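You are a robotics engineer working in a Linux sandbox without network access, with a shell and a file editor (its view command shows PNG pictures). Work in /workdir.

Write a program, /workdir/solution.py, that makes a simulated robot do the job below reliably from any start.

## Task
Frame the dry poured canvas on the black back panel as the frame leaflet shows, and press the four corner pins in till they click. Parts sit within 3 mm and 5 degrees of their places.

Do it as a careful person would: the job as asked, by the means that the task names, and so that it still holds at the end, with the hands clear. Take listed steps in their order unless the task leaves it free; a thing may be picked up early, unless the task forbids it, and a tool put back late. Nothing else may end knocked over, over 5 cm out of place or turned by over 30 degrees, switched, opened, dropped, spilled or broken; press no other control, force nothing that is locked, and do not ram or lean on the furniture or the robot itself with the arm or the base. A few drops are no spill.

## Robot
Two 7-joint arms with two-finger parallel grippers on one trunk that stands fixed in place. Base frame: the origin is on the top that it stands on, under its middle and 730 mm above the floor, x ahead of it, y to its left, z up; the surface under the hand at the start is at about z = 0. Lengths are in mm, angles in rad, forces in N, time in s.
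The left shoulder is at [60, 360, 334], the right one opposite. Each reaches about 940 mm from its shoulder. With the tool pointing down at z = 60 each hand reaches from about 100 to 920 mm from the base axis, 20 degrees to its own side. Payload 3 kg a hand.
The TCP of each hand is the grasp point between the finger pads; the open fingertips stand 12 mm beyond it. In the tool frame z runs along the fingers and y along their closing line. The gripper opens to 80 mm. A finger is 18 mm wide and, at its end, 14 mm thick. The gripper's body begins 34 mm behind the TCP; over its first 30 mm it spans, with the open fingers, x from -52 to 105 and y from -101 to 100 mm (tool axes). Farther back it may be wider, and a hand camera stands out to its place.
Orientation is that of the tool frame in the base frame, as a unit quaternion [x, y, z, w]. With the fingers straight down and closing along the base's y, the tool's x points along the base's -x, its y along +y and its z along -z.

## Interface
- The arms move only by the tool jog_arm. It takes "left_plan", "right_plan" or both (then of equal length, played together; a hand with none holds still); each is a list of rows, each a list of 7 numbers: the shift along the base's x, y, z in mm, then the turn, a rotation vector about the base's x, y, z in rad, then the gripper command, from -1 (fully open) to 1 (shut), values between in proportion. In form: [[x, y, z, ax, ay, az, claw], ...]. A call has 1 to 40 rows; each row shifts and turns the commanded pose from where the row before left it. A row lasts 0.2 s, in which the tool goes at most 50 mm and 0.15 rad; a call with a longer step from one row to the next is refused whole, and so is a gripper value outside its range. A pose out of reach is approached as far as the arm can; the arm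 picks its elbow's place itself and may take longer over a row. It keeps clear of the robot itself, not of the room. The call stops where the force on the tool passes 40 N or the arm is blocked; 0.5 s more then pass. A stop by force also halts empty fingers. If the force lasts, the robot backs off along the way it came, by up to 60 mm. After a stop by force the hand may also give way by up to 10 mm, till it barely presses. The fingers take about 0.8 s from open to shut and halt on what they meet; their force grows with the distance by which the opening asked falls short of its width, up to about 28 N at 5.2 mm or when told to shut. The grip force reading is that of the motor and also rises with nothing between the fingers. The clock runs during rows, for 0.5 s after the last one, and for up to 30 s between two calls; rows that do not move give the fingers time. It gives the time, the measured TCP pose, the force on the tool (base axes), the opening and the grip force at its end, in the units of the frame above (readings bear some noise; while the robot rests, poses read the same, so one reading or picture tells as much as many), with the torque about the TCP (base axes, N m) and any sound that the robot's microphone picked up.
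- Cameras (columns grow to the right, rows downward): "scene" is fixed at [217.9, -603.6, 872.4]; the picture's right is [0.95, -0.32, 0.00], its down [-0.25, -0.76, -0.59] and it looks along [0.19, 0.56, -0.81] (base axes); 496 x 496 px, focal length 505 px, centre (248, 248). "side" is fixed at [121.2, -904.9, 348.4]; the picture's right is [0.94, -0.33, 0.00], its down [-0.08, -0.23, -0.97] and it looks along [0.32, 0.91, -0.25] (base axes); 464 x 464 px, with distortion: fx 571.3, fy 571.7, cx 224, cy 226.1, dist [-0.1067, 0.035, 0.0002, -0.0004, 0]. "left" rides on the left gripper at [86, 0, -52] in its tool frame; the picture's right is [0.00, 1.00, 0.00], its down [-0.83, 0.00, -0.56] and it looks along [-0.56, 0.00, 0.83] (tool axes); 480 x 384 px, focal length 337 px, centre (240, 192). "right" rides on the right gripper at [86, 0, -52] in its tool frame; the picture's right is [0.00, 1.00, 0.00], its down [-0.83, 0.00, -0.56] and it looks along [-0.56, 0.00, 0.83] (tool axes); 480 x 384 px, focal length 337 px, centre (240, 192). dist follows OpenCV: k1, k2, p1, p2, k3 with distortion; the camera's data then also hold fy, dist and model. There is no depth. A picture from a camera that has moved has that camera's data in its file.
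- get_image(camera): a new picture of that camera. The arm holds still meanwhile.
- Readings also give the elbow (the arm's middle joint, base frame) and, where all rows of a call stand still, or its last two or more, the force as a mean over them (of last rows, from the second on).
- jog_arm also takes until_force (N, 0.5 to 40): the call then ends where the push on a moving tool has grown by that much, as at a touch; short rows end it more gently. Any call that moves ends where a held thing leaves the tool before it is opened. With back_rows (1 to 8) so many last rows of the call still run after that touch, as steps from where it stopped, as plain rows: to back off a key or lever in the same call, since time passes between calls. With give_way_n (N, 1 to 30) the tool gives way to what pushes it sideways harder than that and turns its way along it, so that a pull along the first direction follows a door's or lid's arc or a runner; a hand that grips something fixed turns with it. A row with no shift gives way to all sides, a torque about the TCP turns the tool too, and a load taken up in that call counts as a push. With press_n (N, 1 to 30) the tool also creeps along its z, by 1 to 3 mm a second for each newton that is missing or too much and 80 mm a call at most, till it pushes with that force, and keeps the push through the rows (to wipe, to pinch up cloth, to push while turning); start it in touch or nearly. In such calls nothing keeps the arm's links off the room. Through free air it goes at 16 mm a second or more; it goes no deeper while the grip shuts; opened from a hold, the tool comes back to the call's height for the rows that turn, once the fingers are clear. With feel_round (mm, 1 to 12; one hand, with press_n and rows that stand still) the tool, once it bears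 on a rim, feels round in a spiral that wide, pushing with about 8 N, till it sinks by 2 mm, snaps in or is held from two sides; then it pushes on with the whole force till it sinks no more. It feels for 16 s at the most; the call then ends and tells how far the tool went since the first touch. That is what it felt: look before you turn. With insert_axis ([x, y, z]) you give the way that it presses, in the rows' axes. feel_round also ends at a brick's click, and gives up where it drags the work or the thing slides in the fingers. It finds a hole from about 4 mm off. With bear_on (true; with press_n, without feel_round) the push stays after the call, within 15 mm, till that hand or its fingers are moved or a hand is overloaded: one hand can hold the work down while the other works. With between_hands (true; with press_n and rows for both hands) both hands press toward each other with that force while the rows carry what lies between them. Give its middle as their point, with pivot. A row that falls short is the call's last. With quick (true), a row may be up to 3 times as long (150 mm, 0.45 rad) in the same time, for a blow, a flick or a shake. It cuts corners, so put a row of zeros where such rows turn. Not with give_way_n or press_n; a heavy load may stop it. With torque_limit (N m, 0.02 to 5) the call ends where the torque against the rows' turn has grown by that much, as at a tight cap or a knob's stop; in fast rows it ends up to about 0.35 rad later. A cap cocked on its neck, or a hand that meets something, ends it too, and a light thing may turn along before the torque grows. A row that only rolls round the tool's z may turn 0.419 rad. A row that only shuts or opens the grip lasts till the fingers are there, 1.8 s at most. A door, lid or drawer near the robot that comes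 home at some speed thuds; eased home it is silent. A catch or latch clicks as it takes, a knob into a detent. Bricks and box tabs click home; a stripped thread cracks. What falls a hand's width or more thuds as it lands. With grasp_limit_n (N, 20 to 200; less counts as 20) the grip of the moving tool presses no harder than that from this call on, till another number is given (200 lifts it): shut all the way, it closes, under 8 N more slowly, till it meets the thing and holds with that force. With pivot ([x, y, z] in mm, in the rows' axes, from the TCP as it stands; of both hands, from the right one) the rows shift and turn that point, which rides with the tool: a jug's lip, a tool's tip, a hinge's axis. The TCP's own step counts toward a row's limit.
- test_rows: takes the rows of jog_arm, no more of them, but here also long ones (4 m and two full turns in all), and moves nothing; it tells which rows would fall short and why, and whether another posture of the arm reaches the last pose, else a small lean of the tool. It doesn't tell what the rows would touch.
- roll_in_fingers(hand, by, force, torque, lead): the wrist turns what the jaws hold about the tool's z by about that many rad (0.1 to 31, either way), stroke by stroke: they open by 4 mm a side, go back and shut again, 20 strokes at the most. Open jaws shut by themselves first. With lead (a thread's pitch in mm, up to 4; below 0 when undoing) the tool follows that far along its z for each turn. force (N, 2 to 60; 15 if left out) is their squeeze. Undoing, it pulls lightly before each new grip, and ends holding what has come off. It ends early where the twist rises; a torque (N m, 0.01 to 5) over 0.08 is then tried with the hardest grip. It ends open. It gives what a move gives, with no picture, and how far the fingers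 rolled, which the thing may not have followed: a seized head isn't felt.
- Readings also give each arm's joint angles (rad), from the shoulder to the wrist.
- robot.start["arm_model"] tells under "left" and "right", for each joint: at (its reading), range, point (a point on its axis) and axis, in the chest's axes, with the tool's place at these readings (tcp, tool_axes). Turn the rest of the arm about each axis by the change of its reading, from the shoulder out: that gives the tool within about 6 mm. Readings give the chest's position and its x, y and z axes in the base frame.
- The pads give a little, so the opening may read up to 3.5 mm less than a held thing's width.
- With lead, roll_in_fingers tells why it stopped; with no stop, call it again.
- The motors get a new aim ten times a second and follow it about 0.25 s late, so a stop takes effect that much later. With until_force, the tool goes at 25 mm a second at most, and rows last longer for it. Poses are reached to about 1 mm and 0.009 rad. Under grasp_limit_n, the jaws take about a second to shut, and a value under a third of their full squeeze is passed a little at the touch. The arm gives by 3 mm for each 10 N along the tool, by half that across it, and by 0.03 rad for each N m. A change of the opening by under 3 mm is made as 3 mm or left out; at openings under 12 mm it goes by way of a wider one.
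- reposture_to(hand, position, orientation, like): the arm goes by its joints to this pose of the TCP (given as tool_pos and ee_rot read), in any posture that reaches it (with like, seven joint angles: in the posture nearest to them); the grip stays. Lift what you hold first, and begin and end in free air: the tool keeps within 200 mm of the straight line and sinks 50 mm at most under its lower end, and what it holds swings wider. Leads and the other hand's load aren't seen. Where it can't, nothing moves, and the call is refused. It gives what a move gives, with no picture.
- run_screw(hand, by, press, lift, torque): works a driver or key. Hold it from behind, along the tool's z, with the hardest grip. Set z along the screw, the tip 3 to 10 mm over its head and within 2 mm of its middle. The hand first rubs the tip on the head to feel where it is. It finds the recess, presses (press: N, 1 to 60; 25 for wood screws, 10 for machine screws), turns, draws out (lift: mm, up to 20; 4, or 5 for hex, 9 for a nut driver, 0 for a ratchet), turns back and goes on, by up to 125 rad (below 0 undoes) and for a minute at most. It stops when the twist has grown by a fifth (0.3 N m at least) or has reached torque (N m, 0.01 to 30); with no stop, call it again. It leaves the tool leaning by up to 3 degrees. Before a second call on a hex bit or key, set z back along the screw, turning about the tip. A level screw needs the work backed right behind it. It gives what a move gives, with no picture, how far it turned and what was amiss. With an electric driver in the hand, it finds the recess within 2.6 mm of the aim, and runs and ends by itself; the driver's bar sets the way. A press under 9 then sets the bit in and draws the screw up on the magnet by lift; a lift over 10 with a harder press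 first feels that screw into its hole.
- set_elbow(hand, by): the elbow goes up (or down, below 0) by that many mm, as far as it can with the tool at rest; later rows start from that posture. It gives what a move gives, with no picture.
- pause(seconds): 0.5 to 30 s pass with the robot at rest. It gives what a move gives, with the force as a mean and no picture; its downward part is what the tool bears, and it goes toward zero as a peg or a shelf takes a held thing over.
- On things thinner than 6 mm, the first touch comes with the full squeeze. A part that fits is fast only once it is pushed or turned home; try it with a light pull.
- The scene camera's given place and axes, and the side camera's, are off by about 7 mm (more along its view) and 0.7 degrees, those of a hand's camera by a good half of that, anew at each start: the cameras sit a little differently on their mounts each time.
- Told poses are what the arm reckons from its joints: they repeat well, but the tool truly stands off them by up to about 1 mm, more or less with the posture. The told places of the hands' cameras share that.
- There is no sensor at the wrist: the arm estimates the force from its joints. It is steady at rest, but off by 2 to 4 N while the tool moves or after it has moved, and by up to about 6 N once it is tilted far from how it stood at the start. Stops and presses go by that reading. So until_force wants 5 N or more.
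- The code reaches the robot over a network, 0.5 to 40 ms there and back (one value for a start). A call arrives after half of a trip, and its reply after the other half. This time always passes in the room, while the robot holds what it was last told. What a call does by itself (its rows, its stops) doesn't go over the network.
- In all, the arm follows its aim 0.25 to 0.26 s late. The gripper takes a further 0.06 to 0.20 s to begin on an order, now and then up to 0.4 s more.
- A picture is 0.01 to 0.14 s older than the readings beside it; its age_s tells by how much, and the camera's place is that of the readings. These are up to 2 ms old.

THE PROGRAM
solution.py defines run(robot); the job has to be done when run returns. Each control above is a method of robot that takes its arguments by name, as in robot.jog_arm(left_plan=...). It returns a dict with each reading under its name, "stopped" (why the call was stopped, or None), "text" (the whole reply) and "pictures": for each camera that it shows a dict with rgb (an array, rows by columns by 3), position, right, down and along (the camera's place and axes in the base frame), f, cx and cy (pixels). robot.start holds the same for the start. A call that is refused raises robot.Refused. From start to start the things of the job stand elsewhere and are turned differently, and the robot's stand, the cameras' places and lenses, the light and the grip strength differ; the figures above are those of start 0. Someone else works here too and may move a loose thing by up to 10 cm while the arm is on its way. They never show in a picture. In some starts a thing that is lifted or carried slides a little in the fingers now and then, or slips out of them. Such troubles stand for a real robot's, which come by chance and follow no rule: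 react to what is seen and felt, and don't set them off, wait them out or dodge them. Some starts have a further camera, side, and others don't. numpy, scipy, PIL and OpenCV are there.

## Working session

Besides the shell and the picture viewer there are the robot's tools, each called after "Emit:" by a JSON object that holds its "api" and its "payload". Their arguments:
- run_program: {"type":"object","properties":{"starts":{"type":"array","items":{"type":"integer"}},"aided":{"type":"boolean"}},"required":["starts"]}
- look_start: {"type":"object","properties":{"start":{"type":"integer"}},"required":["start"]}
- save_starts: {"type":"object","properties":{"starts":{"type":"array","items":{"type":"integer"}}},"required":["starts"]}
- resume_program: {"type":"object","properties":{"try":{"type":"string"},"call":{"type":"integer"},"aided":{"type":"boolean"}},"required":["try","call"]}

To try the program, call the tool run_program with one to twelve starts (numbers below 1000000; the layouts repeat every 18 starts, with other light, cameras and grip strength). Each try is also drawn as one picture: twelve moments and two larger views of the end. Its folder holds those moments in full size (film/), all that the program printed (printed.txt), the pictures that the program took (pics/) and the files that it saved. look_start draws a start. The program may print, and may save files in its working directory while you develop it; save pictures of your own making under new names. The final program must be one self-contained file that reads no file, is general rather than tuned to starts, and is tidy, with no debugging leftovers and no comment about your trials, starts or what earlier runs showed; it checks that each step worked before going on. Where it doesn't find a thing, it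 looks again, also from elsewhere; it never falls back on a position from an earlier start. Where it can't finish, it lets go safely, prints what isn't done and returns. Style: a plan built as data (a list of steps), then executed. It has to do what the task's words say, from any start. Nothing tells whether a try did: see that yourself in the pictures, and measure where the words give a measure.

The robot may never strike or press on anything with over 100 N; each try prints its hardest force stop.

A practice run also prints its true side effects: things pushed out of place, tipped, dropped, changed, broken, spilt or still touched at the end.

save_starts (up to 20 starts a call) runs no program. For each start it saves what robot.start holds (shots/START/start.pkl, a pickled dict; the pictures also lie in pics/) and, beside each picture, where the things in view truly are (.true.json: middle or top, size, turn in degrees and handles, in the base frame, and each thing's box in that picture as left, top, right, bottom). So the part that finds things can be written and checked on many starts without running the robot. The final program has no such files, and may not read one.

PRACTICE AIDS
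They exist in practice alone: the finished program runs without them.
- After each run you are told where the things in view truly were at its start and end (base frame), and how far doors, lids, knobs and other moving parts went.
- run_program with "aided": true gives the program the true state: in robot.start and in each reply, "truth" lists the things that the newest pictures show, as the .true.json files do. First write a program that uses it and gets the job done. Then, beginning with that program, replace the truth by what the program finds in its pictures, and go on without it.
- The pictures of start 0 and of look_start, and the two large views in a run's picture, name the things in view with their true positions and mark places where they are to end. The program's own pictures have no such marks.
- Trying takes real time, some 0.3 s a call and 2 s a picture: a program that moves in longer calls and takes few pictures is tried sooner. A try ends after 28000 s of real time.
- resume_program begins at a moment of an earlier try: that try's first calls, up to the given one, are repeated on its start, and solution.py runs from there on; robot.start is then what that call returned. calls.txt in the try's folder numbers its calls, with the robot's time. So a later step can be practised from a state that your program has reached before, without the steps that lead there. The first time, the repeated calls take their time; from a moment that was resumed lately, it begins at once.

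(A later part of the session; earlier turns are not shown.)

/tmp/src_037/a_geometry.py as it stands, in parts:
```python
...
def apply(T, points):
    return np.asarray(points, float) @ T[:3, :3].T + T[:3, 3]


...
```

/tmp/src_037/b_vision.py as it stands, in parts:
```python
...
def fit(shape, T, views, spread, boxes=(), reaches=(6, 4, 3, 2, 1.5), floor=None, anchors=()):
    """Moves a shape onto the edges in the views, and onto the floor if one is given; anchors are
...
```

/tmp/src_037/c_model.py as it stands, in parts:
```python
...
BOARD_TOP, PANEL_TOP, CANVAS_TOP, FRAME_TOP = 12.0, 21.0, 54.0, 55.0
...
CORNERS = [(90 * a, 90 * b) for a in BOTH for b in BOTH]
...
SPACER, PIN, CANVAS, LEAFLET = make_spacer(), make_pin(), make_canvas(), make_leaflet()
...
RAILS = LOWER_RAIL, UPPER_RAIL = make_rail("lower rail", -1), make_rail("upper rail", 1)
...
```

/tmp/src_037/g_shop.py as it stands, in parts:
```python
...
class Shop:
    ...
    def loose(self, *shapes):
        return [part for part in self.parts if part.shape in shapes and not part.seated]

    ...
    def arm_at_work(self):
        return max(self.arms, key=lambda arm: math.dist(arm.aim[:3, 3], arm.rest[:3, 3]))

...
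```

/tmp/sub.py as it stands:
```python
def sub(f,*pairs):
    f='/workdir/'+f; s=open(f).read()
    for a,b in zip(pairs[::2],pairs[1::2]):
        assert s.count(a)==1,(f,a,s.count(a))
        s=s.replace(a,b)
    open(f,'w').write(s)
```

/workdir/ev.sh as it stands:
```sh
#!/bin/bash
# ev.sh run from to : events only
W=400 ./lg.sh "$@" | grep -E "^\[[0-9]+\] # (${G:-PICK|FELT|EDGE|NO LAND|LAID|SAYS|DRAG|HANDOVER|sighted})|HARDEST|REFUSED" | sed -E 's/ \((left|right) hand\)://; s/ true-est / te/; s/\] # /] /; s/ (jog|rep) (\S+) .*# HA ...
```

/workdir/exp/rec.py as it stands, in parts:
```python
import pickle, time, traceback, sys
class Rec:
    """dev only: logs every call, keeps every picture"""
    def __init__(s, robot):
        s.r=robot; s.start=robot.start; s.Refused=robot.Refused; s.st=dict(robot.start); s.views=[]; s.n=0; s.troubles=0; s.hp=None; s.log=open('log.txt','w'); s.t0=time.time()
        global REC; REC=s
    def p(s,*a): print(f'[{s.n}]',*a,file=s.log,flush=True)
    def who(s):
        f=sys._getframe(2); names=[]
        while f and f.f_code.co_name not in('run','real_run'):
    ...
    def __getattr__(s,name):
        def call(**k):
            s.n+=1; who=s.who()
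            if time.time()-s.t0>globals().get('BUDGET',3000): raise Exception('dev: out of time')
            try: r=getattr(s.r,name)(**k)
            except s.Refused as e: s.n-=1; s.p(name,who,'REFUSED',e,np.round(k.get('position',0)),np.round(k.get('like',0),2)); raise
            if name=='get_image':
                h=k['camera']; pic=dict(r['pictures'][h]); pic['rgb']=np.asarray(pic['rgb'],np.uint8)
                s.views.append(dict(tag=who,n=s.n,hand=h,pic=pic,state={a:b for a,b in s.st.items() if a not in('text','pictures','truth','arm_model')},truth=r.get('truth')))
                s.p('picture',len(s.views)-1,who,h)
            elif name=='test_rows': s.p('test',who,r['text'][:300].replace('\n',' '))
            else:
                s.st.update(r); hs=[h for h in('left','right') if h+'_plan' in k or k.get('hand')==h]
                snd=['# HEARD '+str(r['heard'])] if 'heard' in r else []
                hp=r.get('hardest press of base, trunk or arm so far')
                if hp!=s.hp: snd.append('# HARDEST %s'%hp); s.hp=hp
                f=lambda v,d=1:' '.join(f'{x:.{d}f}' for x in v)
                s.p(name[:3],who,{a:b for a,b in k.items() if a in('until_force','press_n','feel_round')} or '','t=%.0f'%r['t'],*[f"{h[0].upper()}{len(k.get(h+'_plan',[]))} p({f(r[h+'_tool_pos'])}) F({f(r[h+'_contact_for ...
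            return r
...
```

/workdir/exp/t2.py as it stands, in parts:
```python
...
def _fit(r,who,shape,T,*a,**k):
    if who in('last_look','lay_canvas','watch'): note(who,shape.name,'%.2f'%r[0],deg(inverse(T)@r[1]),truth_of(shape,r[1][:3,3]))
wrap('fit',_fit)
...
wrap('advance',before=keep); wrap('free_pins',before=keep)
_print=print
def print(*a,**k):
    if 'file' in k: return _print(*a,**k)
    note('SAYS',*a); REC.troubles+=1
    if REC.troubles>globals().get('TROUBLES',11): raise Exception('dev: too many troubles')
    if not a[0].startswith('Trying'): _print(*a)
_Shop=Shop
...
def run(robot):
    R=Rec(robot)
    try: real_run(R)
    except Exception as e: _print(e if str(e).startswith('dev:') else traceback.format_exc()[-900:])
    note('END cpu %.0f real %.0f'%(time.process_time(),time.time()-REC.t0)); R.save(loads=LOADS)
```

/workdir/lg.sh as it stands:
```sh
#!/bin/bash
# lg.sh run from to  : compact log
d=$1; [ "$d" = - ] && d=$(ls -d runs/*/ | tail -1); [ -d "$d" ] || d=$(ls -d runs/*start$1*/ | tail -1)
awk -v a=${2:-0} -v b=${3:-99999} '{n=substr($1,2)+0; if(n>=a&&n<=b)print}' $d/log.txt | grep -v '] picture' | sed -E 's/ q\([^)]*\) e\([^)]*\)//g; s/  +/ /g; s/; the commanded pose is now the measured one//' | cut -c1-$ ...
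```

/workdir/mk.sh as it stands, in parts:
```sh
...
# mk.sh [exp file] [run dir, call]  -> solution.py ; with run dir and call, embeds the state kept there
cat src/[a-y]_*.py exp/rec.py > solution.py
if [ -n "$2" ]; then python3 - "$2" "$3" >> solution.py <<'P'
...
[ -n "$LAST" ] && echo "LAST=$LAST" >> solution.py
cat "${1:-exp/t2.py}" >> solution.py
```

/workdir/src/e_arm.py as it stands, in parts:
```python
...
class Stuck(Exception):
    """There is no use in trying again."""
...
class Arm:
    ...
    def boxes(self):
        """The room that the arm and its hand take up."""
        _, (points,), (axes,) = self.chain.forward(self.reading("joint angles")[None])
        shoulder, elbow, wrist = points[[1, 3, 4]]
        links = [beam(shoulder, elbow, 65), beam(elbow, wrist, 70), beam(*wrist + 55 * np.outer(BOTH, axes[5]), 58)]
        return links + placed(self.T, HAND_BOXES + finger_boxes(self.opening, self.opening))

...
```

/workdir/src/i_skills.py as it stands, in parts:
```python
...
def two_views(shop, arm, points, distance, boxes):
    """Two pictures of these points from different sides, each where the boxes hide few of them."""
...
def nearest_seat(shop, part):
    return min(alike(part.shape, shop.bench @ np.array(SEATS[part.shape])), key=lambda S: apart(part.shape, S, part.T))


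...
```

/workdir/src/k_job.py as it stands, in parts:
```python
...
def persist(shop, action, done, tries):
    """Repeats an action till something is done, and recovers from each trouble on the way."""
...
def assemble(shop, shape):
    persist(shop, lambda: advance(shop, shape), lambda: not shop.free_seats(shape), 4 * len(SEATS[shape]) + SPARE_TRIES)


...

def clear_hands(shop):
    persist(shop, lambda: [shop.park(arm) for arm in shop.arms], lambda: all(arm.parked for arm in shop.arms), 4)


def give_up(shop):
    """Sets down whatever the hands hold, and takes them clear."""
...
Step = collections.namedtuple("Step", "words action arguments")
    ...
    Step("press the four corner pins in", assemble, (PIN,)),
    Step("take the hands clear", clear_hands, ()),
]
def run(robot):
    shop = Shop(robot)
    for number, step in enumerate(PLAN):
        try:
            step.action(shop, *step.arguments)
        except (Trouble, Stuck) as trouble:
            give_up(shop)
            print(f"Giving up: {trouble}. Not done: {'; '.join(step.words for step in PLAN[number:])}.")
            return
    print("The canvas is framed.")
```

```bash
cd /workdir && cat src/b_vision.py
```

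```text
# ---------------------------------------------------------------------------------------------
# Shapes, pictures, and the fit of a shape's outline to pictures.
# ---------------------------------------------------------------------------------------------

class Shape:
    """A rigid thing: the boxes it fills, its straight edges and its round pieces along z."""

    def __init__(self, name, boxes, colour=None, long_axis=0, rounding=0.3):
        self.name, self.boxes, self.colour = name, boxes, colour
        self.long_axis, self.rounding = long_axis, rounding
        self.edges, self.lathes, self.rings = np.zeros((0, 4, 3)), [], []
        corners = np.array([apply(B, s * half) for B, half in boxes for s in (-1, 1)])
        self.size = np.ptp(corners, axis=0)
        self.core = np.concatenate([apply(B, lattice(np.maximum(half - 3, 0), max(half) / 5))
                                    for B, half in boxes])
        self.skin = skin(boxes, max(8, max(self.size) / 25))

    def add_edge(self, start, way, normal_a, normal_b, spacing):
        length = np.linalg.norm(way)
        if length > 5:
            shares = np.linspace(1.5, length - 1.5, max(2, int(length / spacing))) / length
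            rows = [(start + s * way, way / length, normal_a, normal_b) for s in shares]
            self.edges = np.concatenate([self.edges, rows])

    def add_prism(self, outline, half_width, y=0.0, spacing=4.0):
        """Adds an anticlockwise (x, z) outline that is drawn out along y."""
        corners = np.array([(x, y, z) for x, z in outline], float)
        ways = np.roll(corners, -1, 0) - corners
        normals = unit(ways[:, [2, 1, 0]] * [1, 0, -1])
        side = np.array([0, 1.0, 0])
        for k, corner in enumerate(corners):
            for s in (-side, side):
                self.add_edge(corner + half_width * s, ways[k], normals[k], s, spacing)
            if ways[k] @ normals[k - 1] < 0:
                self.add_edge(corner - half_width * side, 2 * half_width * side, normals[k - 1],
                              normals[k], spacing if half_width > 20 else spacing / 2)
        return self

    def add_blocks(self, boxes, spacing=4.0):
        for B, (a, b, c) in boxes:
            x, y, z = B[:3, 3]
            self.add_prism([(x - a, z - c), (x + a, z - c), (x + a, z + c), (x - a, z + c)], b, y, spacing)
        return self

    def outline(self, eye):
        """Points on the edges that face the eye, and the edges' directions, in the own frame."""
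        at, way, normal_a, normal_b = self.edges.transpose(1, 0, 2)
        sight = unit(eye - at)
        seen = np.maximum((sight * normal_a).sum(1), (sight * normal_b).sum(1)) > 0.03
        pieces = [(at[seen], way[seen])]
        pieces += [piece for lathe in self.lathes for piece in lathe_outline(eye, *lathe)]
        for centre, radius, facing in self.rings:
            if unit(eye - centre)[2] * facing > 0.4:
                out, along = circle(12)
                pieces.append((centre + radius * out, along))
        at, way = (np.concatenate(column) for column in zip(*pieces))
        seen = ~hidden(eye, at, self.boxes, -self.rounding)
        return at[seen], way[seen]


def lattice(half, spacing):
    """Points that fill a box about the origin."""
    lines = [np.linspace(-h, h, math.ceil(2 * h / spacing) + 1) for h in half]
    return np.stack(np.meshgrid(*lines), -1).reshape(-1, len(half))


def skin(boxes, spacing):
    """Points on the faces of the boxes."""
    clouds = []
    for B, half in boxes:
        points = lattice(half, spacing)
        clouds.append(apply(B, points[(abs(points) > half - 1e-6).any(1)]))
    return np.concatenate(clouds)


def circle(count):
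    a = np.arange(count) * 2 * np.pi / count
    return np.c_[np.cos(a), np.sin(a), 0 * a], np.c_[-np.sin(a), np.cos(a), 0 * a]


def lathe_outline(eye, foot, profile, spacing=1.5):
    """The outline of a round piece, given from below as (radius, height) pairs."""
    eye = eye - foot
    away, bearing = math.hypot(eye[0], eye[1]), math.atan2(eye[1], eye[0])
    profile = np.array(profile, float)
    ways = np.diff(profile, axis=0)
    normals = unit(ways[:, ::-1] * [1, -1])
    for (r, z), way, normal in zip(profile, ways, normals):
        length = np.linalg.norm(way)
        if normal[0] > 0.5 and length > 1.5:
            cosine = (normal[0] * r + normal[1] * (z - eye[2])) / (normal[0] * max(away, 1e-6))
            if abs(cosine) < 0.98:
                count = max(2, int(length / spacing))
                radius, height = (np.outer((np.arange(count) + 0.5) / count, way) + (r, z)).T
                for a in (bearing - math.acos(cosine), bearing + math.acos(cosine)):
                    out = np.array([math.cos(a), math.sin(a), 0])
                    yield (foot + np.outer(radius, out) + np.outer(height, UP),
                           np.tile((way[0] * out + way[1] * UP) / length, (count, 1)))
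    for k in range(1, len(ways)):
        r, z = profile[k]
        if ways[k] @ normals[k - 1] < 0:
            out, along = circle(max(12, int(2 * np.pi * r / spacing)))
            sight = unit(eye - r * out - z * UP)
            before, after = ((sight * (n[0] * out + n[1] * UP)).sum(1) for n in normals[k - 1:k + 1])
            rim = before * after < 0
            yield foot + r * out[rim] + z * UP, along[rim]


def tints(rgb):
    """The logarithms of red and of blue over green."""
    return np.log((rgb[..., [0, 2]] + 3) / (rgb[..., 1:2] + 3))


# Each colour is told by its tints, taken against those of the wooden board, and its lightness.

def white(red, blue, light):
    return ramp(np.hypot(red + 0.09, (blue - 0.2) / 2), 0.09, 0.05) * ramp(light, 0.3, 0.5)


def brown(red, blue, light):
    return ramp(red + 0.45 * blue, 0.03, 0.08) * ramp(blue, 0.25, 0.15) * ramp(light, 0.05, 0.12)


def brass(red, blue, light):
    return ramp(red + 0.45 * blue, -0.025, -0.08) * ramp(red, -0.06, -0.01) * ramp(light, 0.05, 0.12)


def painted(red, blue, light):
    return np.maximum(ramp(blue, 0.3, 0.45), ramp(red, -0.18, -0.28)) * ramp(light, 0.1, 0.2)


def black(red, blue, light):
    return ramp(light, 0.75, 0.55)


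class View:
    """A picture with the pose of its camera (x right, y down, z along the view)."""

    def __init__(self, picture, lens, blinds):
        self.rgb = np.asarray(picture["rgb"])[..., :3].astype(np.float32)
        self.smooth = cv2.GaussianBlur(self.rgb, (0, 0), 0.7)
        axes = np.array([picture["right"], picture["down"], picture["along"]], float).T
        self.told = pose(Rotation.from_matrix(axes).as_matrix(), picture["position"])
        self.f, self.centre = picture["f"], np.array([picture["cx"], picture["cy"]]) - 0.5
        self.size = np.array(self.rgb.shape[1::-1])
        self.lens, self.blinds, self.layers = lens, list(blinds), {}

    @property
    def camera(self):
        return self.told @ self.lens.error

    @property
    def eye(self):
        return self.camera[:3, 3]

    def mask(self, colour):
        """How surely each pixel has that colour."""
        if colour not in self.layers:
            red, blue = np.moveaxis(tints(self.smooth) - self.lens.board_tints, -1, 0)
            grey = self.smooth.mean(2)
            self.layers[colour] = colour(red, blue, grey / np.percentile(grey, 70)).astype(np.float32)
        return self.layers[colour]

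    def slopes(self, colour):
        """The picture's gradients. Brass shines, so its edges are taken from its yellowness."""
        key = "yellowness" if colour is brass else "rgb"
        if key not in self.layers:
            image = self.smooth
            if colour is brass:
                yellowness = np.clip(1 - (image[..., 2] + 4) / (image[..., 0] + 4), 0, 0.8)
                image = np.dstack([200 * yellowness, 0.3 * image.mean(2), 20 * self.mask(brass)])
            self.layers[key] = [cv2.Scharr(image, -1, dx, 1 - dx, scale=1 / 32) for dx in (1, 0)]
        return self.layers[key]

    def project(self, points):
        local = apply(inverse(self.camera), points)
        return self.f * local[..., :2] / np.maximum(local[..., 2:], 1) + self.centre

    def shows(self, points, boxes=()):
        pixels = self.project(points)
        seen = ((pixels >= 3) & (pixels <= self.size - 4)).all(1)
        seen[seen] = ~hidden(self.eye, points[seen], self.blinds + list(boxes))
        return seen

    def drawn(self, shape, T, boxes=()):
        """The visible outline of a shape at pose T: points, their pixels and normals in the
        picture, and which of them lie on lengthwise edges."""
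        at, way = shape.outline(apply(inverse(T), self.eye))
        at = apply(T, at)
        seen = self.shows(at, boxes)
        at, way = at[seen], way[seen]
        pixels = self.project(at)
        normals = unit(self.project(at + 0.1 * way @ T[:3, :3].T) - pixels)[:, ::-1] * [1, -1]
        return at, pixels, normals, abs(way[:, shape.long_axis]) > 0.99

    def nearest_edges(self, pixels, normals, reach, colour):
        """How far along each normal the best edge lies, in pixels, and how strong it is."""
        steps = np.arange(-math.ceil(2 * reach) - 1, math.ceil(2 * reach) + 2) / 2
        alongs = normals[:, ::-1] * [1, -1]
        grid = (pixels[:, None, None] + steps[:, None, None] * normals[:, None, None]
                + np.array([-1.2, 0, 1.2])[:, None] * alongs[:, None, None]).reshape(len(pixels), -1, 2)
        gx, gy = (sampled(g, grid).reshape(len(pixels), -1, 3, 3).mean(2) for g in self.slopes(colour))
        nx, ny = normals.T[:, :, None, None]
        strength = np.linalg.norm(gx * nx + gy * ny, axis=2)
        skew = np.linalg.norm(gy * nx - gx * ny, axis=2)[:, 1:-1]
        low, mid, high = strength[:, :-2], strength[:, 1:-1], strength[:, 2:]
        clean = np.where((mid >= low) & (mid > high), np.maximum(mid - skew, 0), 0)
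        best = (np.sqrt(clean) * np.exp(-0.5 * (steps[1:-1] / reach) ** 2)).argmax(1)
        low, mid, high, clean = (a[np.arange(len(pixels)), best] for a in (low, mid, high, clean))
        fine = (low - high) / np.minimum(low - 2 * mid + high, -1e-6) / 4
        return steps[1:-1][best] + np.clip(fine, -0.25, 0.25), clean

    def edge_equations(self, shape, T, reach, boxes=(), drift=(0, 0)):
        """Outline points, their pixels per mm of shift, their misfits with weights, their normals
        and which of them lie on lengthwise edges, with the outline moved by drift pixels."""
        at, pixels, normals, lengthwise = self.drawn(shape, T, boxes)
        if not len(at):
            return at, at, np.zeros(0), np.zeros(0), normals, lengthwise
        misfit, strength = self.nearest_edges(pixels + drift, normals, reach, shape.colour)
        local = apply(inverse(self.camera), at)
        depth = local[:, 2:]
        slope = np.c_[normals, -(normals * local[:, :2]).sum(1, keepdims=True) / depth] * self.f / depth
        weight = ramp(strength, 1, 7) / (1 + (misfit / (0.3 * reach)) ** 2)
        return at, slope @ self.camera[:3, :3].T, misfit, weight, normals, lengthwise


def sampled(image, pixels):
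    """An image's values at a grid of pixels."""
    return cv2.remap(image, pixels.astype(np.float32), None, cv2.INTER_LINEAR,
                     borderMode=cv2.BORDER_REPLICATE)


def motion_rows(at, slope, T):
    """Pixels per unit of a twist in the frame T."""
    local = slope @ T[:3, :3]
    return np.c_[local, np.cross(apply(inverse(T), at), local)]


def stiffness(spread):
    return 1 / (np.array(spread, float) * [1, 1, 1, *[np.pi / 180] * 3] + 1e-6) ** 2


def colour_share(shape, T, views, boxes=()):
    """How much of a shape at pose T has its colour in the views, and how much of it they show."""
    core, values = apply(T, shape.core), []
    shown = np.zeros(len(core), bool)
    for view in views:
        seen = view.shows(core, boxes)
        shown |= seen
        if seen.any():
            values += list(sampled(view.mask(shape.colour), view.project(core[seen])[None])[0])
    return (float(np.mean(values)) if values else 0.0), float(shown.mean())


def footing(shape, T, floor):
    """How far a shape hovers over the floor (below 0: sinks into it), and the point that tells."""
    points = apply(T, shape.skin)
    over_low, over_high = (points[:, 2] - floor.under(points, margin) for margin in (-2, 2))
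    k = over_low.argmin() if over_low.min() < 0 else over_high.argmin()
    return min(over_low.min(), max(over_high.min(), 0)), points[k]


def fit(shape, T, views, spread, boxes=(), reaches=(6, 4, 3, 2, 1.5), floor=None, anchors=()):
    """Moves a shape onto the edges in the views, and onto the floor if one is given; anchors are
    points of it that keep their distance from the eye. Spread is the doubt about T along its own
    axes, in mm and degrees; the views may disagree by a pixel or two. Gives a score from 0 to 1
    for how well the views bear it out, and the pose."""
    first, drifts = T, np.zeros((len(views), 2))
    prior = np.r_[stiffness(spread), np.full(drifts.size, 5.0 if len(views) > 1 else 1e6)]
    for reach in reaches:
        found = [view.edge_equations(shape, T, reach, boxes, drift) for view, drift in zip(views, drifts)]
        at, slope, misfit, weight, normals, lengthwise = zip(*found)
        at, slope, misfit, weight, lengthwise = map(np.concatenate, (at, slope, misfit, weight, lengthwise))
        if len(at) < 12:
            return 0.0, T
        rows = np.c_[motion_rows(at, slope, T), block_diag(*normals)]
        normal = rows.T * weight @ rows + np.diag(prior)
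        pull = rows.T @ (weight * misfit) - prior * np.r_[untwist(inverse(first) @ T), drifts.ravel()]
        ties = [(*footing(shape, T, floor), UP, 6)] if floor else []
        for anchor in anchors:
            point, sight = apply(T, anchor), unit(apply(first, anchor) - views[0].eye)
            ties.append((sight @ (point - apply(first, anchor)), point, sight, 150))
        for gap, point, way, strength in ties:
            (row,) = motion_rows(point[None], way[None], T)
            normal[:6, :6] += strength * np.outer(row, row)
            pull[:6] -= strength * row * gap
        step = np.linalg.solve(normal, pull)
        T, drifts = T @ twist(step[:6]), drifts + step[6:].reshape(-1, 2)
    on_edge = (abs(misfit) < 1) & (weight > 0.08)
    score = math.sqrt(math.prod((on_edge[k].sum() + 1) / (k.sum() + 4) for k in (lengthwise, ~lengthwise)))
    if shape.colour:
        score *= ramp(colour_share(shape, T, views, boxes)[0], 0.1, 0.4 if shape.colour is painted else 0.75)
    if floor:
        score *= ramp(abs(footing(shape, T, floor)[0]), 10, 1.5)
    return float(score), T


def best_fit(guesses, views, spread, boxes=(), reaches=(8, 5, 3), floor=None):
    """Tries (shape, pose) guesses and refines the likeliest. Gives (score, pose, shape)."""
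    tried = sorted(((*fit(shape, T, views, spread, boxes, reaches, floor), shape) for shape, T in guesses),
                   key=lambda t: -t[0])
    return max(((*fit(shape, T, views, spread, boxes, floor=floor), shape) for _, T, shape in tried[:3]),
               key=lambda t: t[0])


def rectangles(views, colour, size, z, cell, count, boxes=()):
    """Looks for level rectangles of one colour at about height z. Gives their poses, best first."""
    eyes = np.array([view.eye for view in views])
    axes = np.array([view.camera[:3, 2] for view in views])
    aims = eyes[:, :2] + axes[:, :2] * (z - eyes[:, 2:]) / np.minimum(axes[:, 2:], -0.5)
    middle = (aims.min(0) + aims.max(0)) / 2
    half = int((np.linalg.norm(aims - middle, axis=1) + 0.85 * (eyes[:, 2] - z)).max() / cell)
    flat = lattice((half, half), 1).reshape(2 * half + 1, -1, 2) * cell + middle
    ground = np.dstack([flat, np.full(flat.shape[:2], z)])
    sums = np.zeros((*flat.shape[:2], 4), np.float32)
    for view in views:
        pixels = view.project(ground)
        coarse = view.shows(ground[::3, ::3].reshape(-1, 3), boxes).reshape(len(ground[::3]), -1)
        seen = np.kron(coarse, np.ones((3, 3), bool))[:len(flat), :len(flat)]
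        image = sampled(view.smooth, pixels)
        gx, gy = (cv2.Scharr(image, -1, dx, 1 - dx, scale=1 / 32) for dx in (1, 0))
        energy = (gx * gx + gy * gy).sum(2) + 30
        sums += seen[..., None] * np.dstack([(gy * gy - gx * gx).sum(2) / energy, -2 * (gx * gy).sum(2) / energy,
                                             sampled(view.mask(colour), pixels), np.ones_like(energy)])
    features = sums[..., :3] / np.maximum(sums[..., 3:], 1)
    length, width = (int(s / cell / 2) for s in size)
    best = np.zeros((*flat.shape[:2], 2), np.float32)
    for yaw in np.arange(0, 90 if length == width else 180, 500 / size[0]):
        spin = cv2.getRotationMatrix2D((half, half), yaw, 1)
        cosine, sine, filled = cv2.split(cv2.warpAffine(features, spin, features.shape[:2]))
        along = cosine * math.cos(math.radians(2 * yaw)) + sine * math.sin(math.radians(2 * yaw))
        sides = cv2.blur(cv2.dilate(np.maximum(along, 0), np.ones((3, 1))), (2 * length + 1, 1))
        ends = cv2.blur(cv2.dilate(np.maximum(-along, 0), np.ones((1, 5))), (1, 2 * width + 1))
        score = (np.sqrt(np.maximum(np.roll(sides, width, 0) * np.roll(sides, -width, 0), 0))
                 * (0.6 + np.roll(ends, length, 1) + np.roll(ends, -length, 1))
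                 * cv2.blur(filled, (2 * length + 1, 2 * width - 1)) ** 2)
        score = cv2.warpAffine(score, spin, score.shape, flags=cv2.WARP_INVERSE_MAP)
        better = score > best[..., 0]
        best[better, 0], best[better, 1] = score[better], yaw
    found = []
    while len(found) < count and best[..., 0].max() > 0.03:
        peak = np.unravel_index(best[..., 0].argmax(), flat.shape[:2])
        found.append(shift(*ground[peak]) @ turn("z", best[peak][1]))
        near = (abs(apply(inverse(found[-1]), ground)[..., :2]) < np.multiply(size, 0.3) + (0, 4)).all(2)
        best[near] = 0
    return found
```

```bash
cd /workdir && cp -r src /tmp/src_041 && cat /tmp/sub.py && python3 - <<'E'
import sys; sys.path.insert(0,'/tmp')
from sub import sub
sub('src/k_job.py','''def clear_hands(shop):''','''def looks_seated(shop, part, views):
    score, T = fit(part.shape, part.T, views, (2, 2, 2, 1, 1, 1), shop.scenery + shop.boxes(part), (4, 3, 2, 2))
    return score > 0.2 and math.dist(T[:3, 3], nearest_seat(shop, part)[:3, 3]) < 3


def check_frame(shop):
    """Looks the finished frame over. A pin that does not look home is felt for and pressed again."""
    corners, views = apply(shop.bench, [(x, y, FRAME_TOP) for x, y in CORNERS]), []
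    persist(shop, lambda: views.extend(two_views(shop, shop.arm_at_work(), corners, 300, [])), lambda: views, 4)
    for part in shop.parts:
        part.seated = part.shape is SPACER or looks_seated(shop, part, views)
    doubtful = shop.loose(CANVAS, *RAILS)
    assemble(shop, PIN)
    if doubtful:
        raise Stuck(f"the {doubtful[0].shape.name} does not look seated")


def clear_hands(shop):''',
'''    Step("take the hands clear"''','''    Step("check the finished frame", check_frame, ()),
    Step("take the hands clear"''',
'''        except (Trouble, Stuck) as trouble:
            give_up(shop)''','''        except Exception as trouble:
            give_up(shop)''')
sub('exp/t2.py',"if who in('last_look','lay_canvas','watch'):","if who in('last_look','lay_canvas','watch','looks_seated'):",
"raise Exception('dev: too many troubles')","raise DevStop('dev: too many troubles')",
"    except Exception as e: _print(e if","    except BaseException as e: _print(e if",
"_print=print\n","_print=print\n_give_up=give_up\ndef give_up(shop):\n    if not isinstance(sys.exc_info()[1],(Trouble,Stuck)): _print(traceback.format_exc()[-900:])\n    _give_up(shop)\n")
sub('exp/rec.py',"raise Exception('dev: out of time')","raise DevStop('dev: out of time')","class Rec:","class DevStop(BaseException): pass\nclass Rec:")
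E
./mk.sh && python3 -c "import solution"
```

```text
def sub(f,*pairs):
    f='/workdir/'+f; s=open(f).read()
    for a,b in zip(pairs[::2],pairs[1::2]):
        assert s.count(a)==1,(f,a,s.count(a))
        s=s.replace(a,b)
    open(f,'w').write(s)
```

Emit:
{"api": "run_program", "payload": {"starts": [379,383,386,387,391,395], "aided": true}}

```text
start 379: the program ran to its end; ended at 895 s after 471 calls; force stops 0; side effects: none; picture: runs/042_start379/film.png
truly, at the start (base frame, mm): canvas spacer middle [293.0, -332.0, 25.0], turned -90.0 degrees; canvas spacer middle [198.0, -288.0, 23.0], turned 34.0 degrees; dry poured canvas middle [413.0, -332.0, 51.0], turned -90.0 degrees; lower frame rail middle [419.0, 104.0, 29.0], turned -15.0 degrees; upper frame rail middle [353.0, 171.0, 29.0], turned 0.0 degrees; lower frame rail middle [421.0, 249.0, 29.0], turned 3.0 degrees; upper frame rail middle [353.0, 287.0, 29.0], turned 0.0 degrees; corner pin middle [195.0, -38.0, 12.0], turned 177.0 degrees; corner pin middle [477.0, -188.0, 17.0], turned 60.0 degrees; corner pin middle [181.0, -425.0, 6.0], turned 65.0 degrees; corner pin middle [369.0, -234.0, 17.0], turned -106.0 degrees; frame leaflet middle [645.0, -95.0, 133.0], turned -92.0 degrees; folded purple paint shirt middle [339.0, -557.0, 31.0], turned -89.0 degrees; folded teal paint shirt middle [338.0, -565.0, 10.0], turned -91.0 degrees; back panel middle [353.0, -52.0, 21.0], turned -90.0 degrees; framing board middle [353.0, -52.0, 28.0], turned -90.0 degrees
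truly, at the end (base frame, mm): canvas spacer middle [315.0, -52.0, 34.0], turned -90.0 degrees; canvas spacer middle [393.0, -52.0, 34.0], turned -90.0 degrees; dry poured canvas middle [355.0, -52.0, 46.0], turned -91.0 degrees; lower frame rail middle [419.0, 104.0, 29.0], turned -15.0 degrees; upper frame rail middle [353.0, 171.0, 29.0], turned 0.0 degrees; lower frame rail middle [421.0, 249.0, 29.0], turned 3.0 degrees; upper frame rail middle [353.0, 287.0, 29.0], turned 0.0 degrees; corner pin middle [195.0, -38.0, 12.0], turned 178.0 degrees; corner pin middle [475.0, 201.0, 17.0], turned -157.0 degrees; corner pin middle [181.0, -425.0, 6.0], turned 65.0 degrees; corner pin middle [260.0, -275.0, 17.0], turned -158.0 degrees; folded purple paint shirt middle [339.0, -557.0, 31.0], turned -89.0 degrees; folded teal paint shirt middle [338.0, -565.0, 10.0], turned -91.0 degrees; framing board middle [353.0, -52.0, 28.0], turned -90.0 degrees; back panel middle [354.0, -52.0, 21.0], turned -90.0 degrees
dev: too many troubles

start 383: the program ran to its end; ended at 1208 s after 858 calls; force stops 0; side effects: none; picture: runs/042_start383/film.png
truly, at the start (base frame, mm): canvas spacer middle [293.0, -332.0, 25.0], turned -90.0 degrees; canvas spacer middle [271.0, -185.0, 25.0], turned 179.0 degrees; dry poured canvas middle [413.0, -332.0, 51.0], turned -90.0 degrees; lower frame rail middle [238.0, 136.0, 29.0], turned 169.0 degrees; upper frame rail middle [258.0, 74.0, 29.0], turned 179.0 degrees; lower frame rail middle [392.0, 226.0, 29.0], turned -3.0 degrees; upper frame rail middle [303.0, 287.0, 29.0], turned -6.0 degrees; corner pin middle [209.0, 20.0, 15.0], turned 154.0 degrees; corner pin middle [232.0, -215.0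, 17.0], turned 85.0 degrees; corner pin middle [185.0, -353.0, 5.0], turned 163.0 degrees; corner pin middle [478.0, -17.0, 21.0], turned 41.0 degrees; frame leaflet middle [630.0, -40.0, 133.0], turned -88.0 degrees; back panel middle [353.0, -52.0, 21.0], turned -90.0 degrees; framing board middle [353.0, -52.0, 28.0], turned -90.0 degrees; folded purple paint shirt middle [339.0, -557.0, 31.0], turned -89.0 degrees; folded teal paint shirt middle [338.0, -565.0, 10.0], turned -91.0 degrees
truly, at the end (base frame, mm): canvas spacer middle [314.0, -52.0, 34.0], turned -90.0 degrees; canvas spacer middle [392.0, -51.0, 34.0], turned 90.0 degrees; dry poured canvas middle [354.0, -51.0, 46.0], turned -90.0 degrees; lower frame rail middle [263.0, -52.0, 38.0], turned -90.0 degrees; upper frame rail middle [353.0, 39.0, 38.0], turned -180.0 degrees; lower frame rail middle [443.0, -52.0, 38.0], turned -90.0 degrees; upper frame rail middle [353.0, -142.0, 38.0], turned -180.0 degrees; corner pin middle [263.0, 38.0, 40.0], turned -14.0 degrees; corner pin middle [443.0, -142.0, 40.0], turned -88.0 degrees; corner pin middle [263.0, -142.0, 40.0], turned -89.0 degrees; corner pin middle [443.0, 38.0, 40.0], turned 61.0 degrees
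The canvas is framed.

start 386: the program ran to its end; ended at 286 s after 203 calls; force stops 0; side effects: ff spacer0 is still touched; picture: runs/042_start386/film.png
truly, at the start (base frame, mm): canvas spacer middle [177.0, -216.0, 10.0], turned 96.0 degrees; canvas spacer middle [238.0, -232.0, 25.0], turned -90.0 degrees; dry poured canvas middle [413.0, -232.0, 51.0], turned -90.0 degrees; lower frame rail middle [353.0, 213.0, 29.0], turned 0.0 degrees; upper frame rail middle [353.0, 271.0, 29.0], turned 0.0 degrees; lower frame rail middle [421.0, 322.0, 29.0], turned 3.0 degrees; upper frame rail middle [332.0, 387.0, 29.0], turned -4.0 degrees; corner pin middle [203.0, 177.0, 13.0], turned -39.0 degrees; corner pin middle [234.0, 29.0, 17.0], turned -21.0 degrees; corner pin middle [157.0, -124.0, 5.0], turned -136.0 degrees; corner pin middle [196.0, -27.0, 12.0], turned 150.0 degrees; frame leaflet middle [637.0, 8.0, 133.0], turned -90.0 degrees
truly, at the end (base frame, mm): canvas spacer middle [419.0, -1.0, 499.0], turned 66.0 degrees; canvas spacer middle [393.0, 47.0, 34.0], turned -90.0 degrees; dry poured canvas middle [413.0, -232.0, 51.0], turned -90.0 degrees; lower frame rail middle [353.0, 213.0, 29.0], turned 0.0 degrees; upper frame rail middle [353.0, 271.0, 29.0], turned 0.0 degrees; lower frame rail middle [421.0, 322.0, 29.0], turned 3.0 degrees; upper frame rail middle [332.0, 387.0, 29.0], turned -4.0 degrees; corner pin middle [203.0, 177.0, 13.0], turned -39.0 degrees; corner pin middle [234.0, 29.0, 17.0], turned -21.0 degrees; corner pin middle [140.0, -135.0, 6.0], turned -93.0 degrees; corner pin middle [196.0, -27.0, 12.0], turned 163.0 degrees
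dev: too many troubles

start 387: the program ran to its end; ended at 1029 s after 707 calls; force stops 0; side effects: none; picture: runs/042_start387/film.png
truly, at the start (base frame, mm): canvas spacer middle [258.0, -243.0, 25.0], turned 30.0 degrees; canvas spacer middle [225.0, -72.0, 25.0], turned 89.0 degrees; dry poured canvas middle [413.0, -232.0, 51.0], turned -90.0 degrees; lower frame rail middle [399.0, 218.0, 29.0], turned -2.0 degrees; upper frame rail middle [353.0, 271.0, 29.0], turned 0.0 degrees; lower frame rail middle [353.0, 329.0, 29.0], turned 0.0 degrees; upper frame rail middle [353.0, 387.0, 29.0], turned 0.0 degrees; corner pin middle [216.0, -307.0, 17.0], turned 101.0 degrees; corner pin middle [220.0, 148.0, 17.0], turned -99.0 degrees; corner pin middle [474.0, -98.0, 17.0], turned 80.0 degrees; corner pin middle [375.0, -338.0, 12.0], turned -93.0 degrees; frame leaflet middle [638.0, 135.0, 133.0], turned -91.0 degrees; yellow paint shirt middle [369.0, 571.0, 36.0], its own corners (two of the hem, then the upper outer ends) [[373.0, 492.0, 5.0], [365.0, 564.0, 5.0], [467.0, 620.0, 5.0], [292.0, 516.0, 5.0]], the middle of its top edge [392.0, 655.0, 9.0], 20% lying open; laundry tray middle [378.0, 568.0, 25.0], turned 0.0 degrees; back panel middle [353.0, 48.0, 21.0], turned -90.0 degrees; framing board middle [353.0, 48.0, 28.0], turned -90.0 degrees
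truly, at the end (base frame, mm): canvas spacer middle [313.0, 49.0, 34.0], turned -91.0 degrees; canvas spacer middle [391.0, 49.0, 34.0], turned 90.0 degrees; dry poured canvas middle [354.0, 50.0, 46.0], turned -91.0 degrees; lower frame rail middle [262.0, 49.0, 38.0], turned -90.0 degrees; upper frame rail middle [352.0, 139.0, 38.0], turned 0.0 degrees; lower frame rail middle [442.0, 48.0, 38.0], turned 90.0 degrees; upper frame rail middle [352.0, -41.0, 38.0], turned 0.0 degrees; corner pin middle [262.0, 139.0, 40.0], turned 46.0 degrees; corner pin middle [442.0, -41.0, 40.0], turned -59.0 degrees; corner pin middle [442.0, 139.0, 40.0], turned 74.0 degrees; corner pin middle [262.0, -41.0, 40.0], turned -61.0 degrees
The canvas is framed.

start 391: the program ran to its end; ended at 1837 s after 1130 calls; force stops 0; side effects: none; picture: runs/042_start391/film.png
truly, at the start (base frame, mm): canvas spacer middle [293.0, -282.0, 25.0], turned -90.0 degrees; canvas spacer middle [212.0, -299.0, 25.0], turned -92.0 degrees; dry poured canvas middle [413.0, -282.0, 51.0], turned -90.0 degrees; lower frame rail middle [353.0, 163.0, 29.0], turned 0.0 degrees; upper frame rail middle [353.0, 221.0, 29.0], turned 0.0 degrees; lower frame rail middle [353.0, 279.0, 29.0], turned 0.0 degrees; upper frame rail middle [318.0, 375.0, 29.0], turned -1.0 degrees; corner pin middle [266.0, 127.0, 17.0], turned -68.0 degrees; corner pin middle [201.0, 74.0, 13.0], turned -152.0 degrees; corner pin middle [511.0, 14.0, 5.0], turned -44.0 degrees; corner pin middle [447.0, -123.0, 17.0], turned -39.0 degrees; frame leaflet middle [643.0, 26.0, 133.0], turned -91.0 degrees; framing board middle [353.0, -2.0, 28.0], turned -90.0 degrees; back panel middle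 [353.0, -2.0, 21.0], turned -90.0 degrees; folded purple paint shirt middle [339.0, -507.0, 31.0], turned -89.0 degrees; yellow paint shirt middle [369.0, 521.0, 36.0], its own corners (two of the hem, then the upper outer ends) [[373.0, 442.0, 5.0], [365.0, 514.0, 5.0], [467.0, 570.0, 5.0], [292.0, 466.0, 5.0]], the middle of its top edge [392.0, 605.0, 9.0], 20% lying open
truly, at the end (base frame, mm): canvas spacer middle [392.0, -3.0, 34.0], turned -91.0 degrees; canvas spacer middle [315.0, -2.0, 34.0], turned -90.0 degrees; dry poured canvas middle [354.0, -2.0, 46.0], turned -91.0 degrees; lower frame rail middle [444.0, -3.0, 38.0], turned -91.0 degrees; upper frame rail middle [355.0, 88.0, 38.0], turned -1.0 degrees; lower frame rail middle [263.0, -1.0, 38.0], turned -91.0 degrees; upper frame rail middle [319.0, 389.0, 25.0], turned 0.0 degrees; corner pin middle [266.0, 127.0, 17.0], turned -68.0 degrees; corner pin middle [262.0, -302.0, 18.0], turned -152.0 degrees; corner pin middle [232.0, -226.0, 17.0], turned -158.0 degrees; corner pin middle [474.0, 222.0, 17.0], turned -158.0 degrees
Giving up: the upper rail is nowhere to be seen. Not done: set the two upper rails across them; press the four corner pins in; check the finished frame; take the hands clear.

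start 395: the program ran to its end; ended at 278 s after 208 calls; force stops 0; side effects: ff spacer1 is still touched; picture: runs/042_start395/film.png
truly, at the start (base frame, mm): canvas spacer middle [242.0, -340.0, 25.0], turned 77.0 degrees; canvas spacer middle [188.0, -332.0, 25.0], turned -90.0 degrees; dry poured canvas middle [363.0, -332.0, 51.0], turned -90.0 degrees; lower frame rail middle [364.0, 86.0, 29.0], turned 179.0 degrees; upper frame rail middle [234.0, 135.0, 29.0], turned -4.0 degrees; lower frame rail middle [263.0, 216.0, 29.0], turned -4.0 degrees; upper frame rail middle [355.0, 293.0, 29.0], turned -175.0 degrees; corner pin middle [196.0, -186.0, 17.0], turned 169.0 degrees; corner pin middle [161.0, -47.0, 16.0], turned 173.0 degrees; corner pin middle [297.0, -190.0, 17.0], turned -109.0 degrees; corner pin middle [176.0, -107.0, 17.0], turned -103.0 degrees; frame leaflet middle [586.0, -25.0, 133.0], turned -89.0 degrees; folded purple paint shirt middle [289.0, -557.0, 31.0], turned -89.0 degrees; folded teal paint shirt middle [288.0, -565.0, 10.0], turned -91.0 degrees; back panel middle [303.0, -52.0, 21.0], turned -90.0 degrees; framing board middle [303.0, -52.0, 28.0], turned -90.0 degrees
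truly, at the end (base frame, mm): canvas spacer middle [263.0, -52.0, 34.0], turned -90.0 degrees; canvas spacer middle [342.0, -52.0, 278.0], turned -90.0 degrees; dry poured canvas middle [363.0, -332.0, 51.0], turned -90.0 degrees; lower frame rail middle [364.0, 86.0, 29.0], turned 179.0 degrees; upper frame rail middle [234.0, 135.0, 29.0], turned -4.0 degrees; lower frame rail middle [263.0, 216.0, 29.0], turned -4.0 degrees; upper frame rail middle [355.0, 293.0, 29.0], turned -175.0 degrees; corner pin middle [196.0, -186.0, 17.0], turned 169.0 degrees; corner pin middle [161.0, -46.0, 16.0], turned 130.0 degrees; corner pin middle [297.0, -190.0, 17.0], turned -109.0 degrees; corner pin middle [176.0, -107.0, 17.0], turned -103.0 degrees; back panel middle [302.0, -52.0, 21.0], turned -90.0 degrees; framing board middle [303.0, -52.0, 28.0], turned -90.0 degrees; frame leaflet middle [586.0, -25.0, 133.0], turned -89.0 degrees
dev: too many troubles
```

```bash
cd /workdir; for s in 379 386 395; do echo == $s; G='SAYS|DRAG|NO LAND|END|FELT.*False|EDGE None|PICK|HANDOVER|LAID' W=170 ./ev.sh $s | tail -24; done
```

```text
== 379
[420] DRAG no shove
[420] DRAG pin [-171.6 -373.5 6. ] [array([ 13., -15.]), array([18., -9.]), array([ 40., -21.])]
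[420] SAYS Trying again: there is no way to take the pin.
[431] DRAG sweep [-171.5 -373.8 5.1]
[431] DRAG swept False
[431] DRAG no shove
[431] DRAG pin [-171.5 -373.8 5.1] [array([ 13., -15.]), array([18., -9.]), array([ 40., -21.])]
[431] SAYS Trying again: there is no way to take the pin.
[445] DRAG sweep [-171.6 -373.8 5.1]
[445] DRAG swept False
[445] DRAG no shove
[445] DRAG pin [-171.6 -373.8 5.1] [array([ 13., -15.]), array([18., -9.]), array([ 40., -21.])]
[445] SAYS Trying again: there is no way to take the pin.
[458] DRAG sweep [-171.5 -373.6 5.1]
[458] DRAG swept False
[458] DRAG no shove
[458] DRAG pin [-171.5 -373.6 5.1] [array([ 13., -15.]), array([18., -9.]), array([ 40., -21.])]
[458] SAYS Trying again: there is no way to take the pin.
[471] DRAG sweep [-171.5 -373.7 5.2]
[471] DRAG swept False
[471] DRAG no shove
[471] DRAG pin [-171.5 -373.7 5.2] [array([18., -9.]), array([ 13., -15.]), array([ 40., -21.])]
[471] SAYS Trying again: there is no way to take the pin.
[471] END cpu 445 real 904
== 386
[72] PICK spacer [-114.1 -279.7 24. ] L1.4(o20/p0 k0 d0.2)
[112] PICK spacer [-175.1 -263.7 9.8] L11.3(o37/p0 k0 d8.0)
[123] SAYS Trying again: the left arm stopped short (stopped in row 4 the held thing left the tool).
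[152] PICK spacer [-175.4 -261.9 12.7] L11.9(o37/p0 k20 d8.0)
[182] HANDOVER True
[183] SAYS Trying again: there is no room to lay down the spacer.
[185] SAYS Trying again: there is no room to lay down the spacer.
[187] SAYS Trying again: there is no room to lay down the spacer.
[189] SAYS Trying again: there is no room to lay down the spacer.
[191] SAYS Trying again: there is no room to lay down the spacer.
[193] SAYS Trying again: there is no room to lay down the spacer.
[195] SAYS Trying again: there is no room to lay down the spacer.
[197] SAYS Trying again: there is no room to lay down the spacer.
[199] SAYS Trying again: there is no room to lay down the spacer.
[201] SAYS Trying again: there is no room to lay down the spacer.
[203] SAYS Trying again: there is no room to lay down the spacer.
[203] END cpu 103 real 327
== 395
[80] PICK spacer [-114.4 -280. 24.2] L7.9(o59/p-30 k0 d0.3)
[89] SAYS Trying again: the left arm stopped short (out of reach).
[103] PICK spacer [ -60.4 -287.8 24.3] L7.6(o17/p-30 k10 d0.2)
[148] DRAG spacer [-114.5 -280.2 24.2] [array([ 0., 45.]), array([ 7., 19.]), array([ 0., 20.])]
[150] DRAG slide drag spacer [-114.5 -280.2 24.2] [ 0. 45.] left [-114.4 -213.6 24.6] z [-0. -0. -1.] y [ 0.7 -0.7 0. ]
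[151] reposture_to drag/slide/pass_to/swing REFUSED it found no way there; nothing moved [ 237. -265. 119.] [ 1.3 0.6 -0. 1.8 -0. 0.7 -1.1]
[154] reposture_to drag/slide/pass_to/swing REFUSED it found no way there; nothing moved [ 187. -265. 69.] [ 1.4 0.7 -0. 1.9 -0. 0.6 -1. ]
[174] PICK spacer [-113.9 -243. 24.1] L8.1(o58/p-10 k10 d0.7)
[194] NO LANDING
[196] NO LANDING
[196] SAYS Trying again: there is no room to lay down the spacer.
[197] SAYS Trying again: there is no room to lay down the spacer.
[198] SAYS Trying again: there is no room to lay down the spacer.
[199] SAYS Trying again: there is no room to lay down the spacer.
[200] SAYS Trying again: there is no room to lay down the spacer.
[201] SAYS Trying again: there is no room to lay down the spacer.
[202] SAYS Trying again: there is no room to lay down the spacer.
[203] SAYS Trying again: there is no room to lay down the spacer.
[204] SAYS Trying again: there is no room to lay down the spacer.
[205] SAYS Trying again: there is no room to lay down the spacer.
[206] SAYS Trying again: there is no room to lay down the spacer.
[206] END cpu 76 real 288
```

```bash
cd /workdir && cat lg.sh lq.sh; W=260 ./lg.sh 386 176 186; echo; W=260 ./lg.sh 395 176 198 | grep -v picture
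```

```text
#!/bin/bash
# lg.sh run from to  : compact log
d=$1; [ "$d" = - ] && d=$(ls -d runs/*/ | tail -1); [ -d "$d" ] || d=$(ls -d runs/*start$1*/ | tail -1)
awk -v a=${2:-0} -v b=${3:-99999} '{n=substr($1,2)+0; if(n>=a&&n<=b)print}' $d/log.txt | grep -v '] picture' | sed -E 's/ q\([^)]*\) e\([^)]*\)//g; s/  +/ /g; s/; the commanded pose is now the measured one//' | cut -c1-${W:-230}
#!/bin/bash
# lq.sh start from to : log with joints
d=$1; [ -d "$d" ] || d=$(ls -d runs/*start$1*/ | tail -1)
awk -v a=${2:-0} -v b=${3:-99999} '{n=substr($1,2)+0; if(n>=a&&n<=b)print}' $d/log.txt | grep -vE '\] picture|every row is in reach|STATE' | sed -E 's/ e\([^)]*\)//; s/ t=[0-9]+//; s/  +/ /g; s/inspect\/close_views\/two_views/insp/; s/; the commanded.*//; s/the force on the tool changed.*/TOUCH/; s/ \((left|right) hand\)//; s/true-est /te/' | cut -c1-${W:-170}
[176] jog hand_over {'until_force': 10} t=258 R32 p(393.0 -54.9 299.4) F(0.4 -0.6 -0.3) w45.0 
[177] jog hand_over/set_gap t=259 R3 p(392.9 -55.5 299.0) F(0.3 -1.3 -0.3) w19.8 
[178] jog hand_over/set_gap t=261 L3 p(446.0 27.6 308.9) F(1.3 -0.7 -1.1) w55.2 
[179] jog hand_over t=264 L16 p(475.5 122.7 330.1) F(4.0 -0.2 0.2) w55.2 
[180] rep hand_over/park/pass_to/swing t=267 L0 p(480.1 400.0 600.3) F(1.0 -1.4 -2.4) w55.2 
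[181] jog hand_over/park/pass_to t=268 L1 p(480.3 399.9 600.1) F(0.9 -1.6 -2.6) w55.2 
[182] # look_at_load spacer 0.38/0.56 [-2.8 0.1 2.7 -0.6 -0.9 -0.3] true-est [ 1. 0.4 -1.8] tilt 37
[182] # HANDOVER True
[183] test lay_down/within_reach/reaches/verdict right hand would fall short: row 5 (row 5: the arm would meet the robot's body; short by 62.0 mm and 0.384 rad; no clear posture reaches the last pose from here; it does with the tool turned by [0.192, 0.192, 0.
[183] # SAYS Trying again: there is no room to lay down the spacer.
[184] jog recover t=271 R4 p(393.1 -55.5 319.2) F(0.8 -1.4 -2.3) w19.8 
[185] test recover/lay_down/within_reach/reaches/verdict right hand would fall short: row 5 (row 5: the arm would meet the robot's body; short by 64.0 mm and 0.384 rad; no clear posture reaches the last pose from here; it does with the tool turned by [0.192, 0
[185] # SAYS Trying again: there is no room to lay down the spacer.
[186] jog recover t=272 R4 p(393.2 -55.6 339.4) F(0.2 -0.5 -2.2) w19.8 

[176] rep take/pass_to/swing t=240 L0 p(265.3 -236.1 139.8) F(1.0 -1.8 0.0) w27.6 
[177] rep take/pass_to/swing t=241 L0 p(296.2 -234.1 148.2) F(1.2 0.0 0.5) w27.6 
[178] jog take/pass_to t=242 L1 p(296.0 -234.5 148.4) F(1.4 -0.3 0.2) w27.6 
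[179] rep take/pass_to/swing t=243 L0 p(185.8 -234.1 68.5) F(1.1 -0.3 1.1) w27.6 
[180] jog take/pass_to t=244 L1 p(186.3 -234.1 68.8) F(1.2 -0.3 1.2) w27.6 
[181] # last_look spacer 0.70 [ 0.5 0.4 0. -0. 0. -0. ] true-est [ 1.4 -0.7 0.9] tilt 0
[182] jog take t=245 L3 p(186.5 -234.4 52.5) F(-0.6 -1.8 1.2) w27.6 
[183] jog take/touch {'until_force': 8} t=247 L7 p(186.5 -234.2 32.6) F(-0.8 -2.1 1.1) w27.6 
[184] jog take/set_gap t=248 L3 p(186.4 -234.3 33.1) F(-1.5 -2.4 2.8) w19.6 
[185] jog take/touch {'until_force': 18} t=250 L4 p(186.5 -234.9 44.3) F(-1.7 -1.6 -0.5) w19.6 
[186] jog take t=251 L4 p(186.4 -234.5 69.5) F(-0.9 -0.5 -1.1) w19.6 
[187] # look_at_load spacer 0.29/0.35 [0. 0. 0. 0. 0. 0.] true-est [ 0.1 -0.4 0.9] tilt 8
[188] test seat/best_landing/within_reach/reaches/verdict every row is in reach
[189] rep seat/pass_to/swing t=254 L0 p(296.0 -234.1 150.5) F(-1.2 -1.1 -0.5) w19.6 
[190] jog seat/pass_to t=255 L1 p(296.1 -234.3 149.0) F(-1.3 -1.1 -0.9) w19.6 
[191] rep seat/pass_to/swing t=256 L0 p(342.1 8.5 96.6) F(0.0 -1.1 0.0) w19.6 
[192] jog seat/pass_to t=257 L1 p(342.1 8.5 95.2) F(-0.5 -1.3 0.3) w19.6 
[193] jog seat/pass_to t=258 L2 p(341.9 8.5 70.3) F(-0.7 -0.5 -0.7) w19.6 
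[194] # look_at_load spacer 0.20/0.33 [ 10.6 0. -25.5 0.9 -25.3 0.4] true-est [ 0. -11.1 26.8] tilt 2
[194] # NO LANDING
[195] jog seat t=261 L6 p(342.1 8.1 86.1) F(0.1 -1.6 -1.3) w19.6 
[196] # look_at_load spacer 0.34/0.34 [ 0. -0.1 -0.2 0.1 -0.2 -0.2] true-est [ -0.1 -11.9 27.2] tilt 2
[196] # NO LANDING
[196] # SAYS Trying again: there is no room to lay down the spacer.
[197] jog recover t=264 L4 p(342.0 8.7 105.5) F(-0.4 -1.1 -1.0) w19.6 
[197] # SAYS Trying again: there is no room to lay down the spacer.
[198] jog recover t=265 L4 p(341.8 8.4 124.7) F(0.4 -0.6 1.4) w19.6 
[198] # SAYS Trying again: there is no room to lay down the spacer.
```

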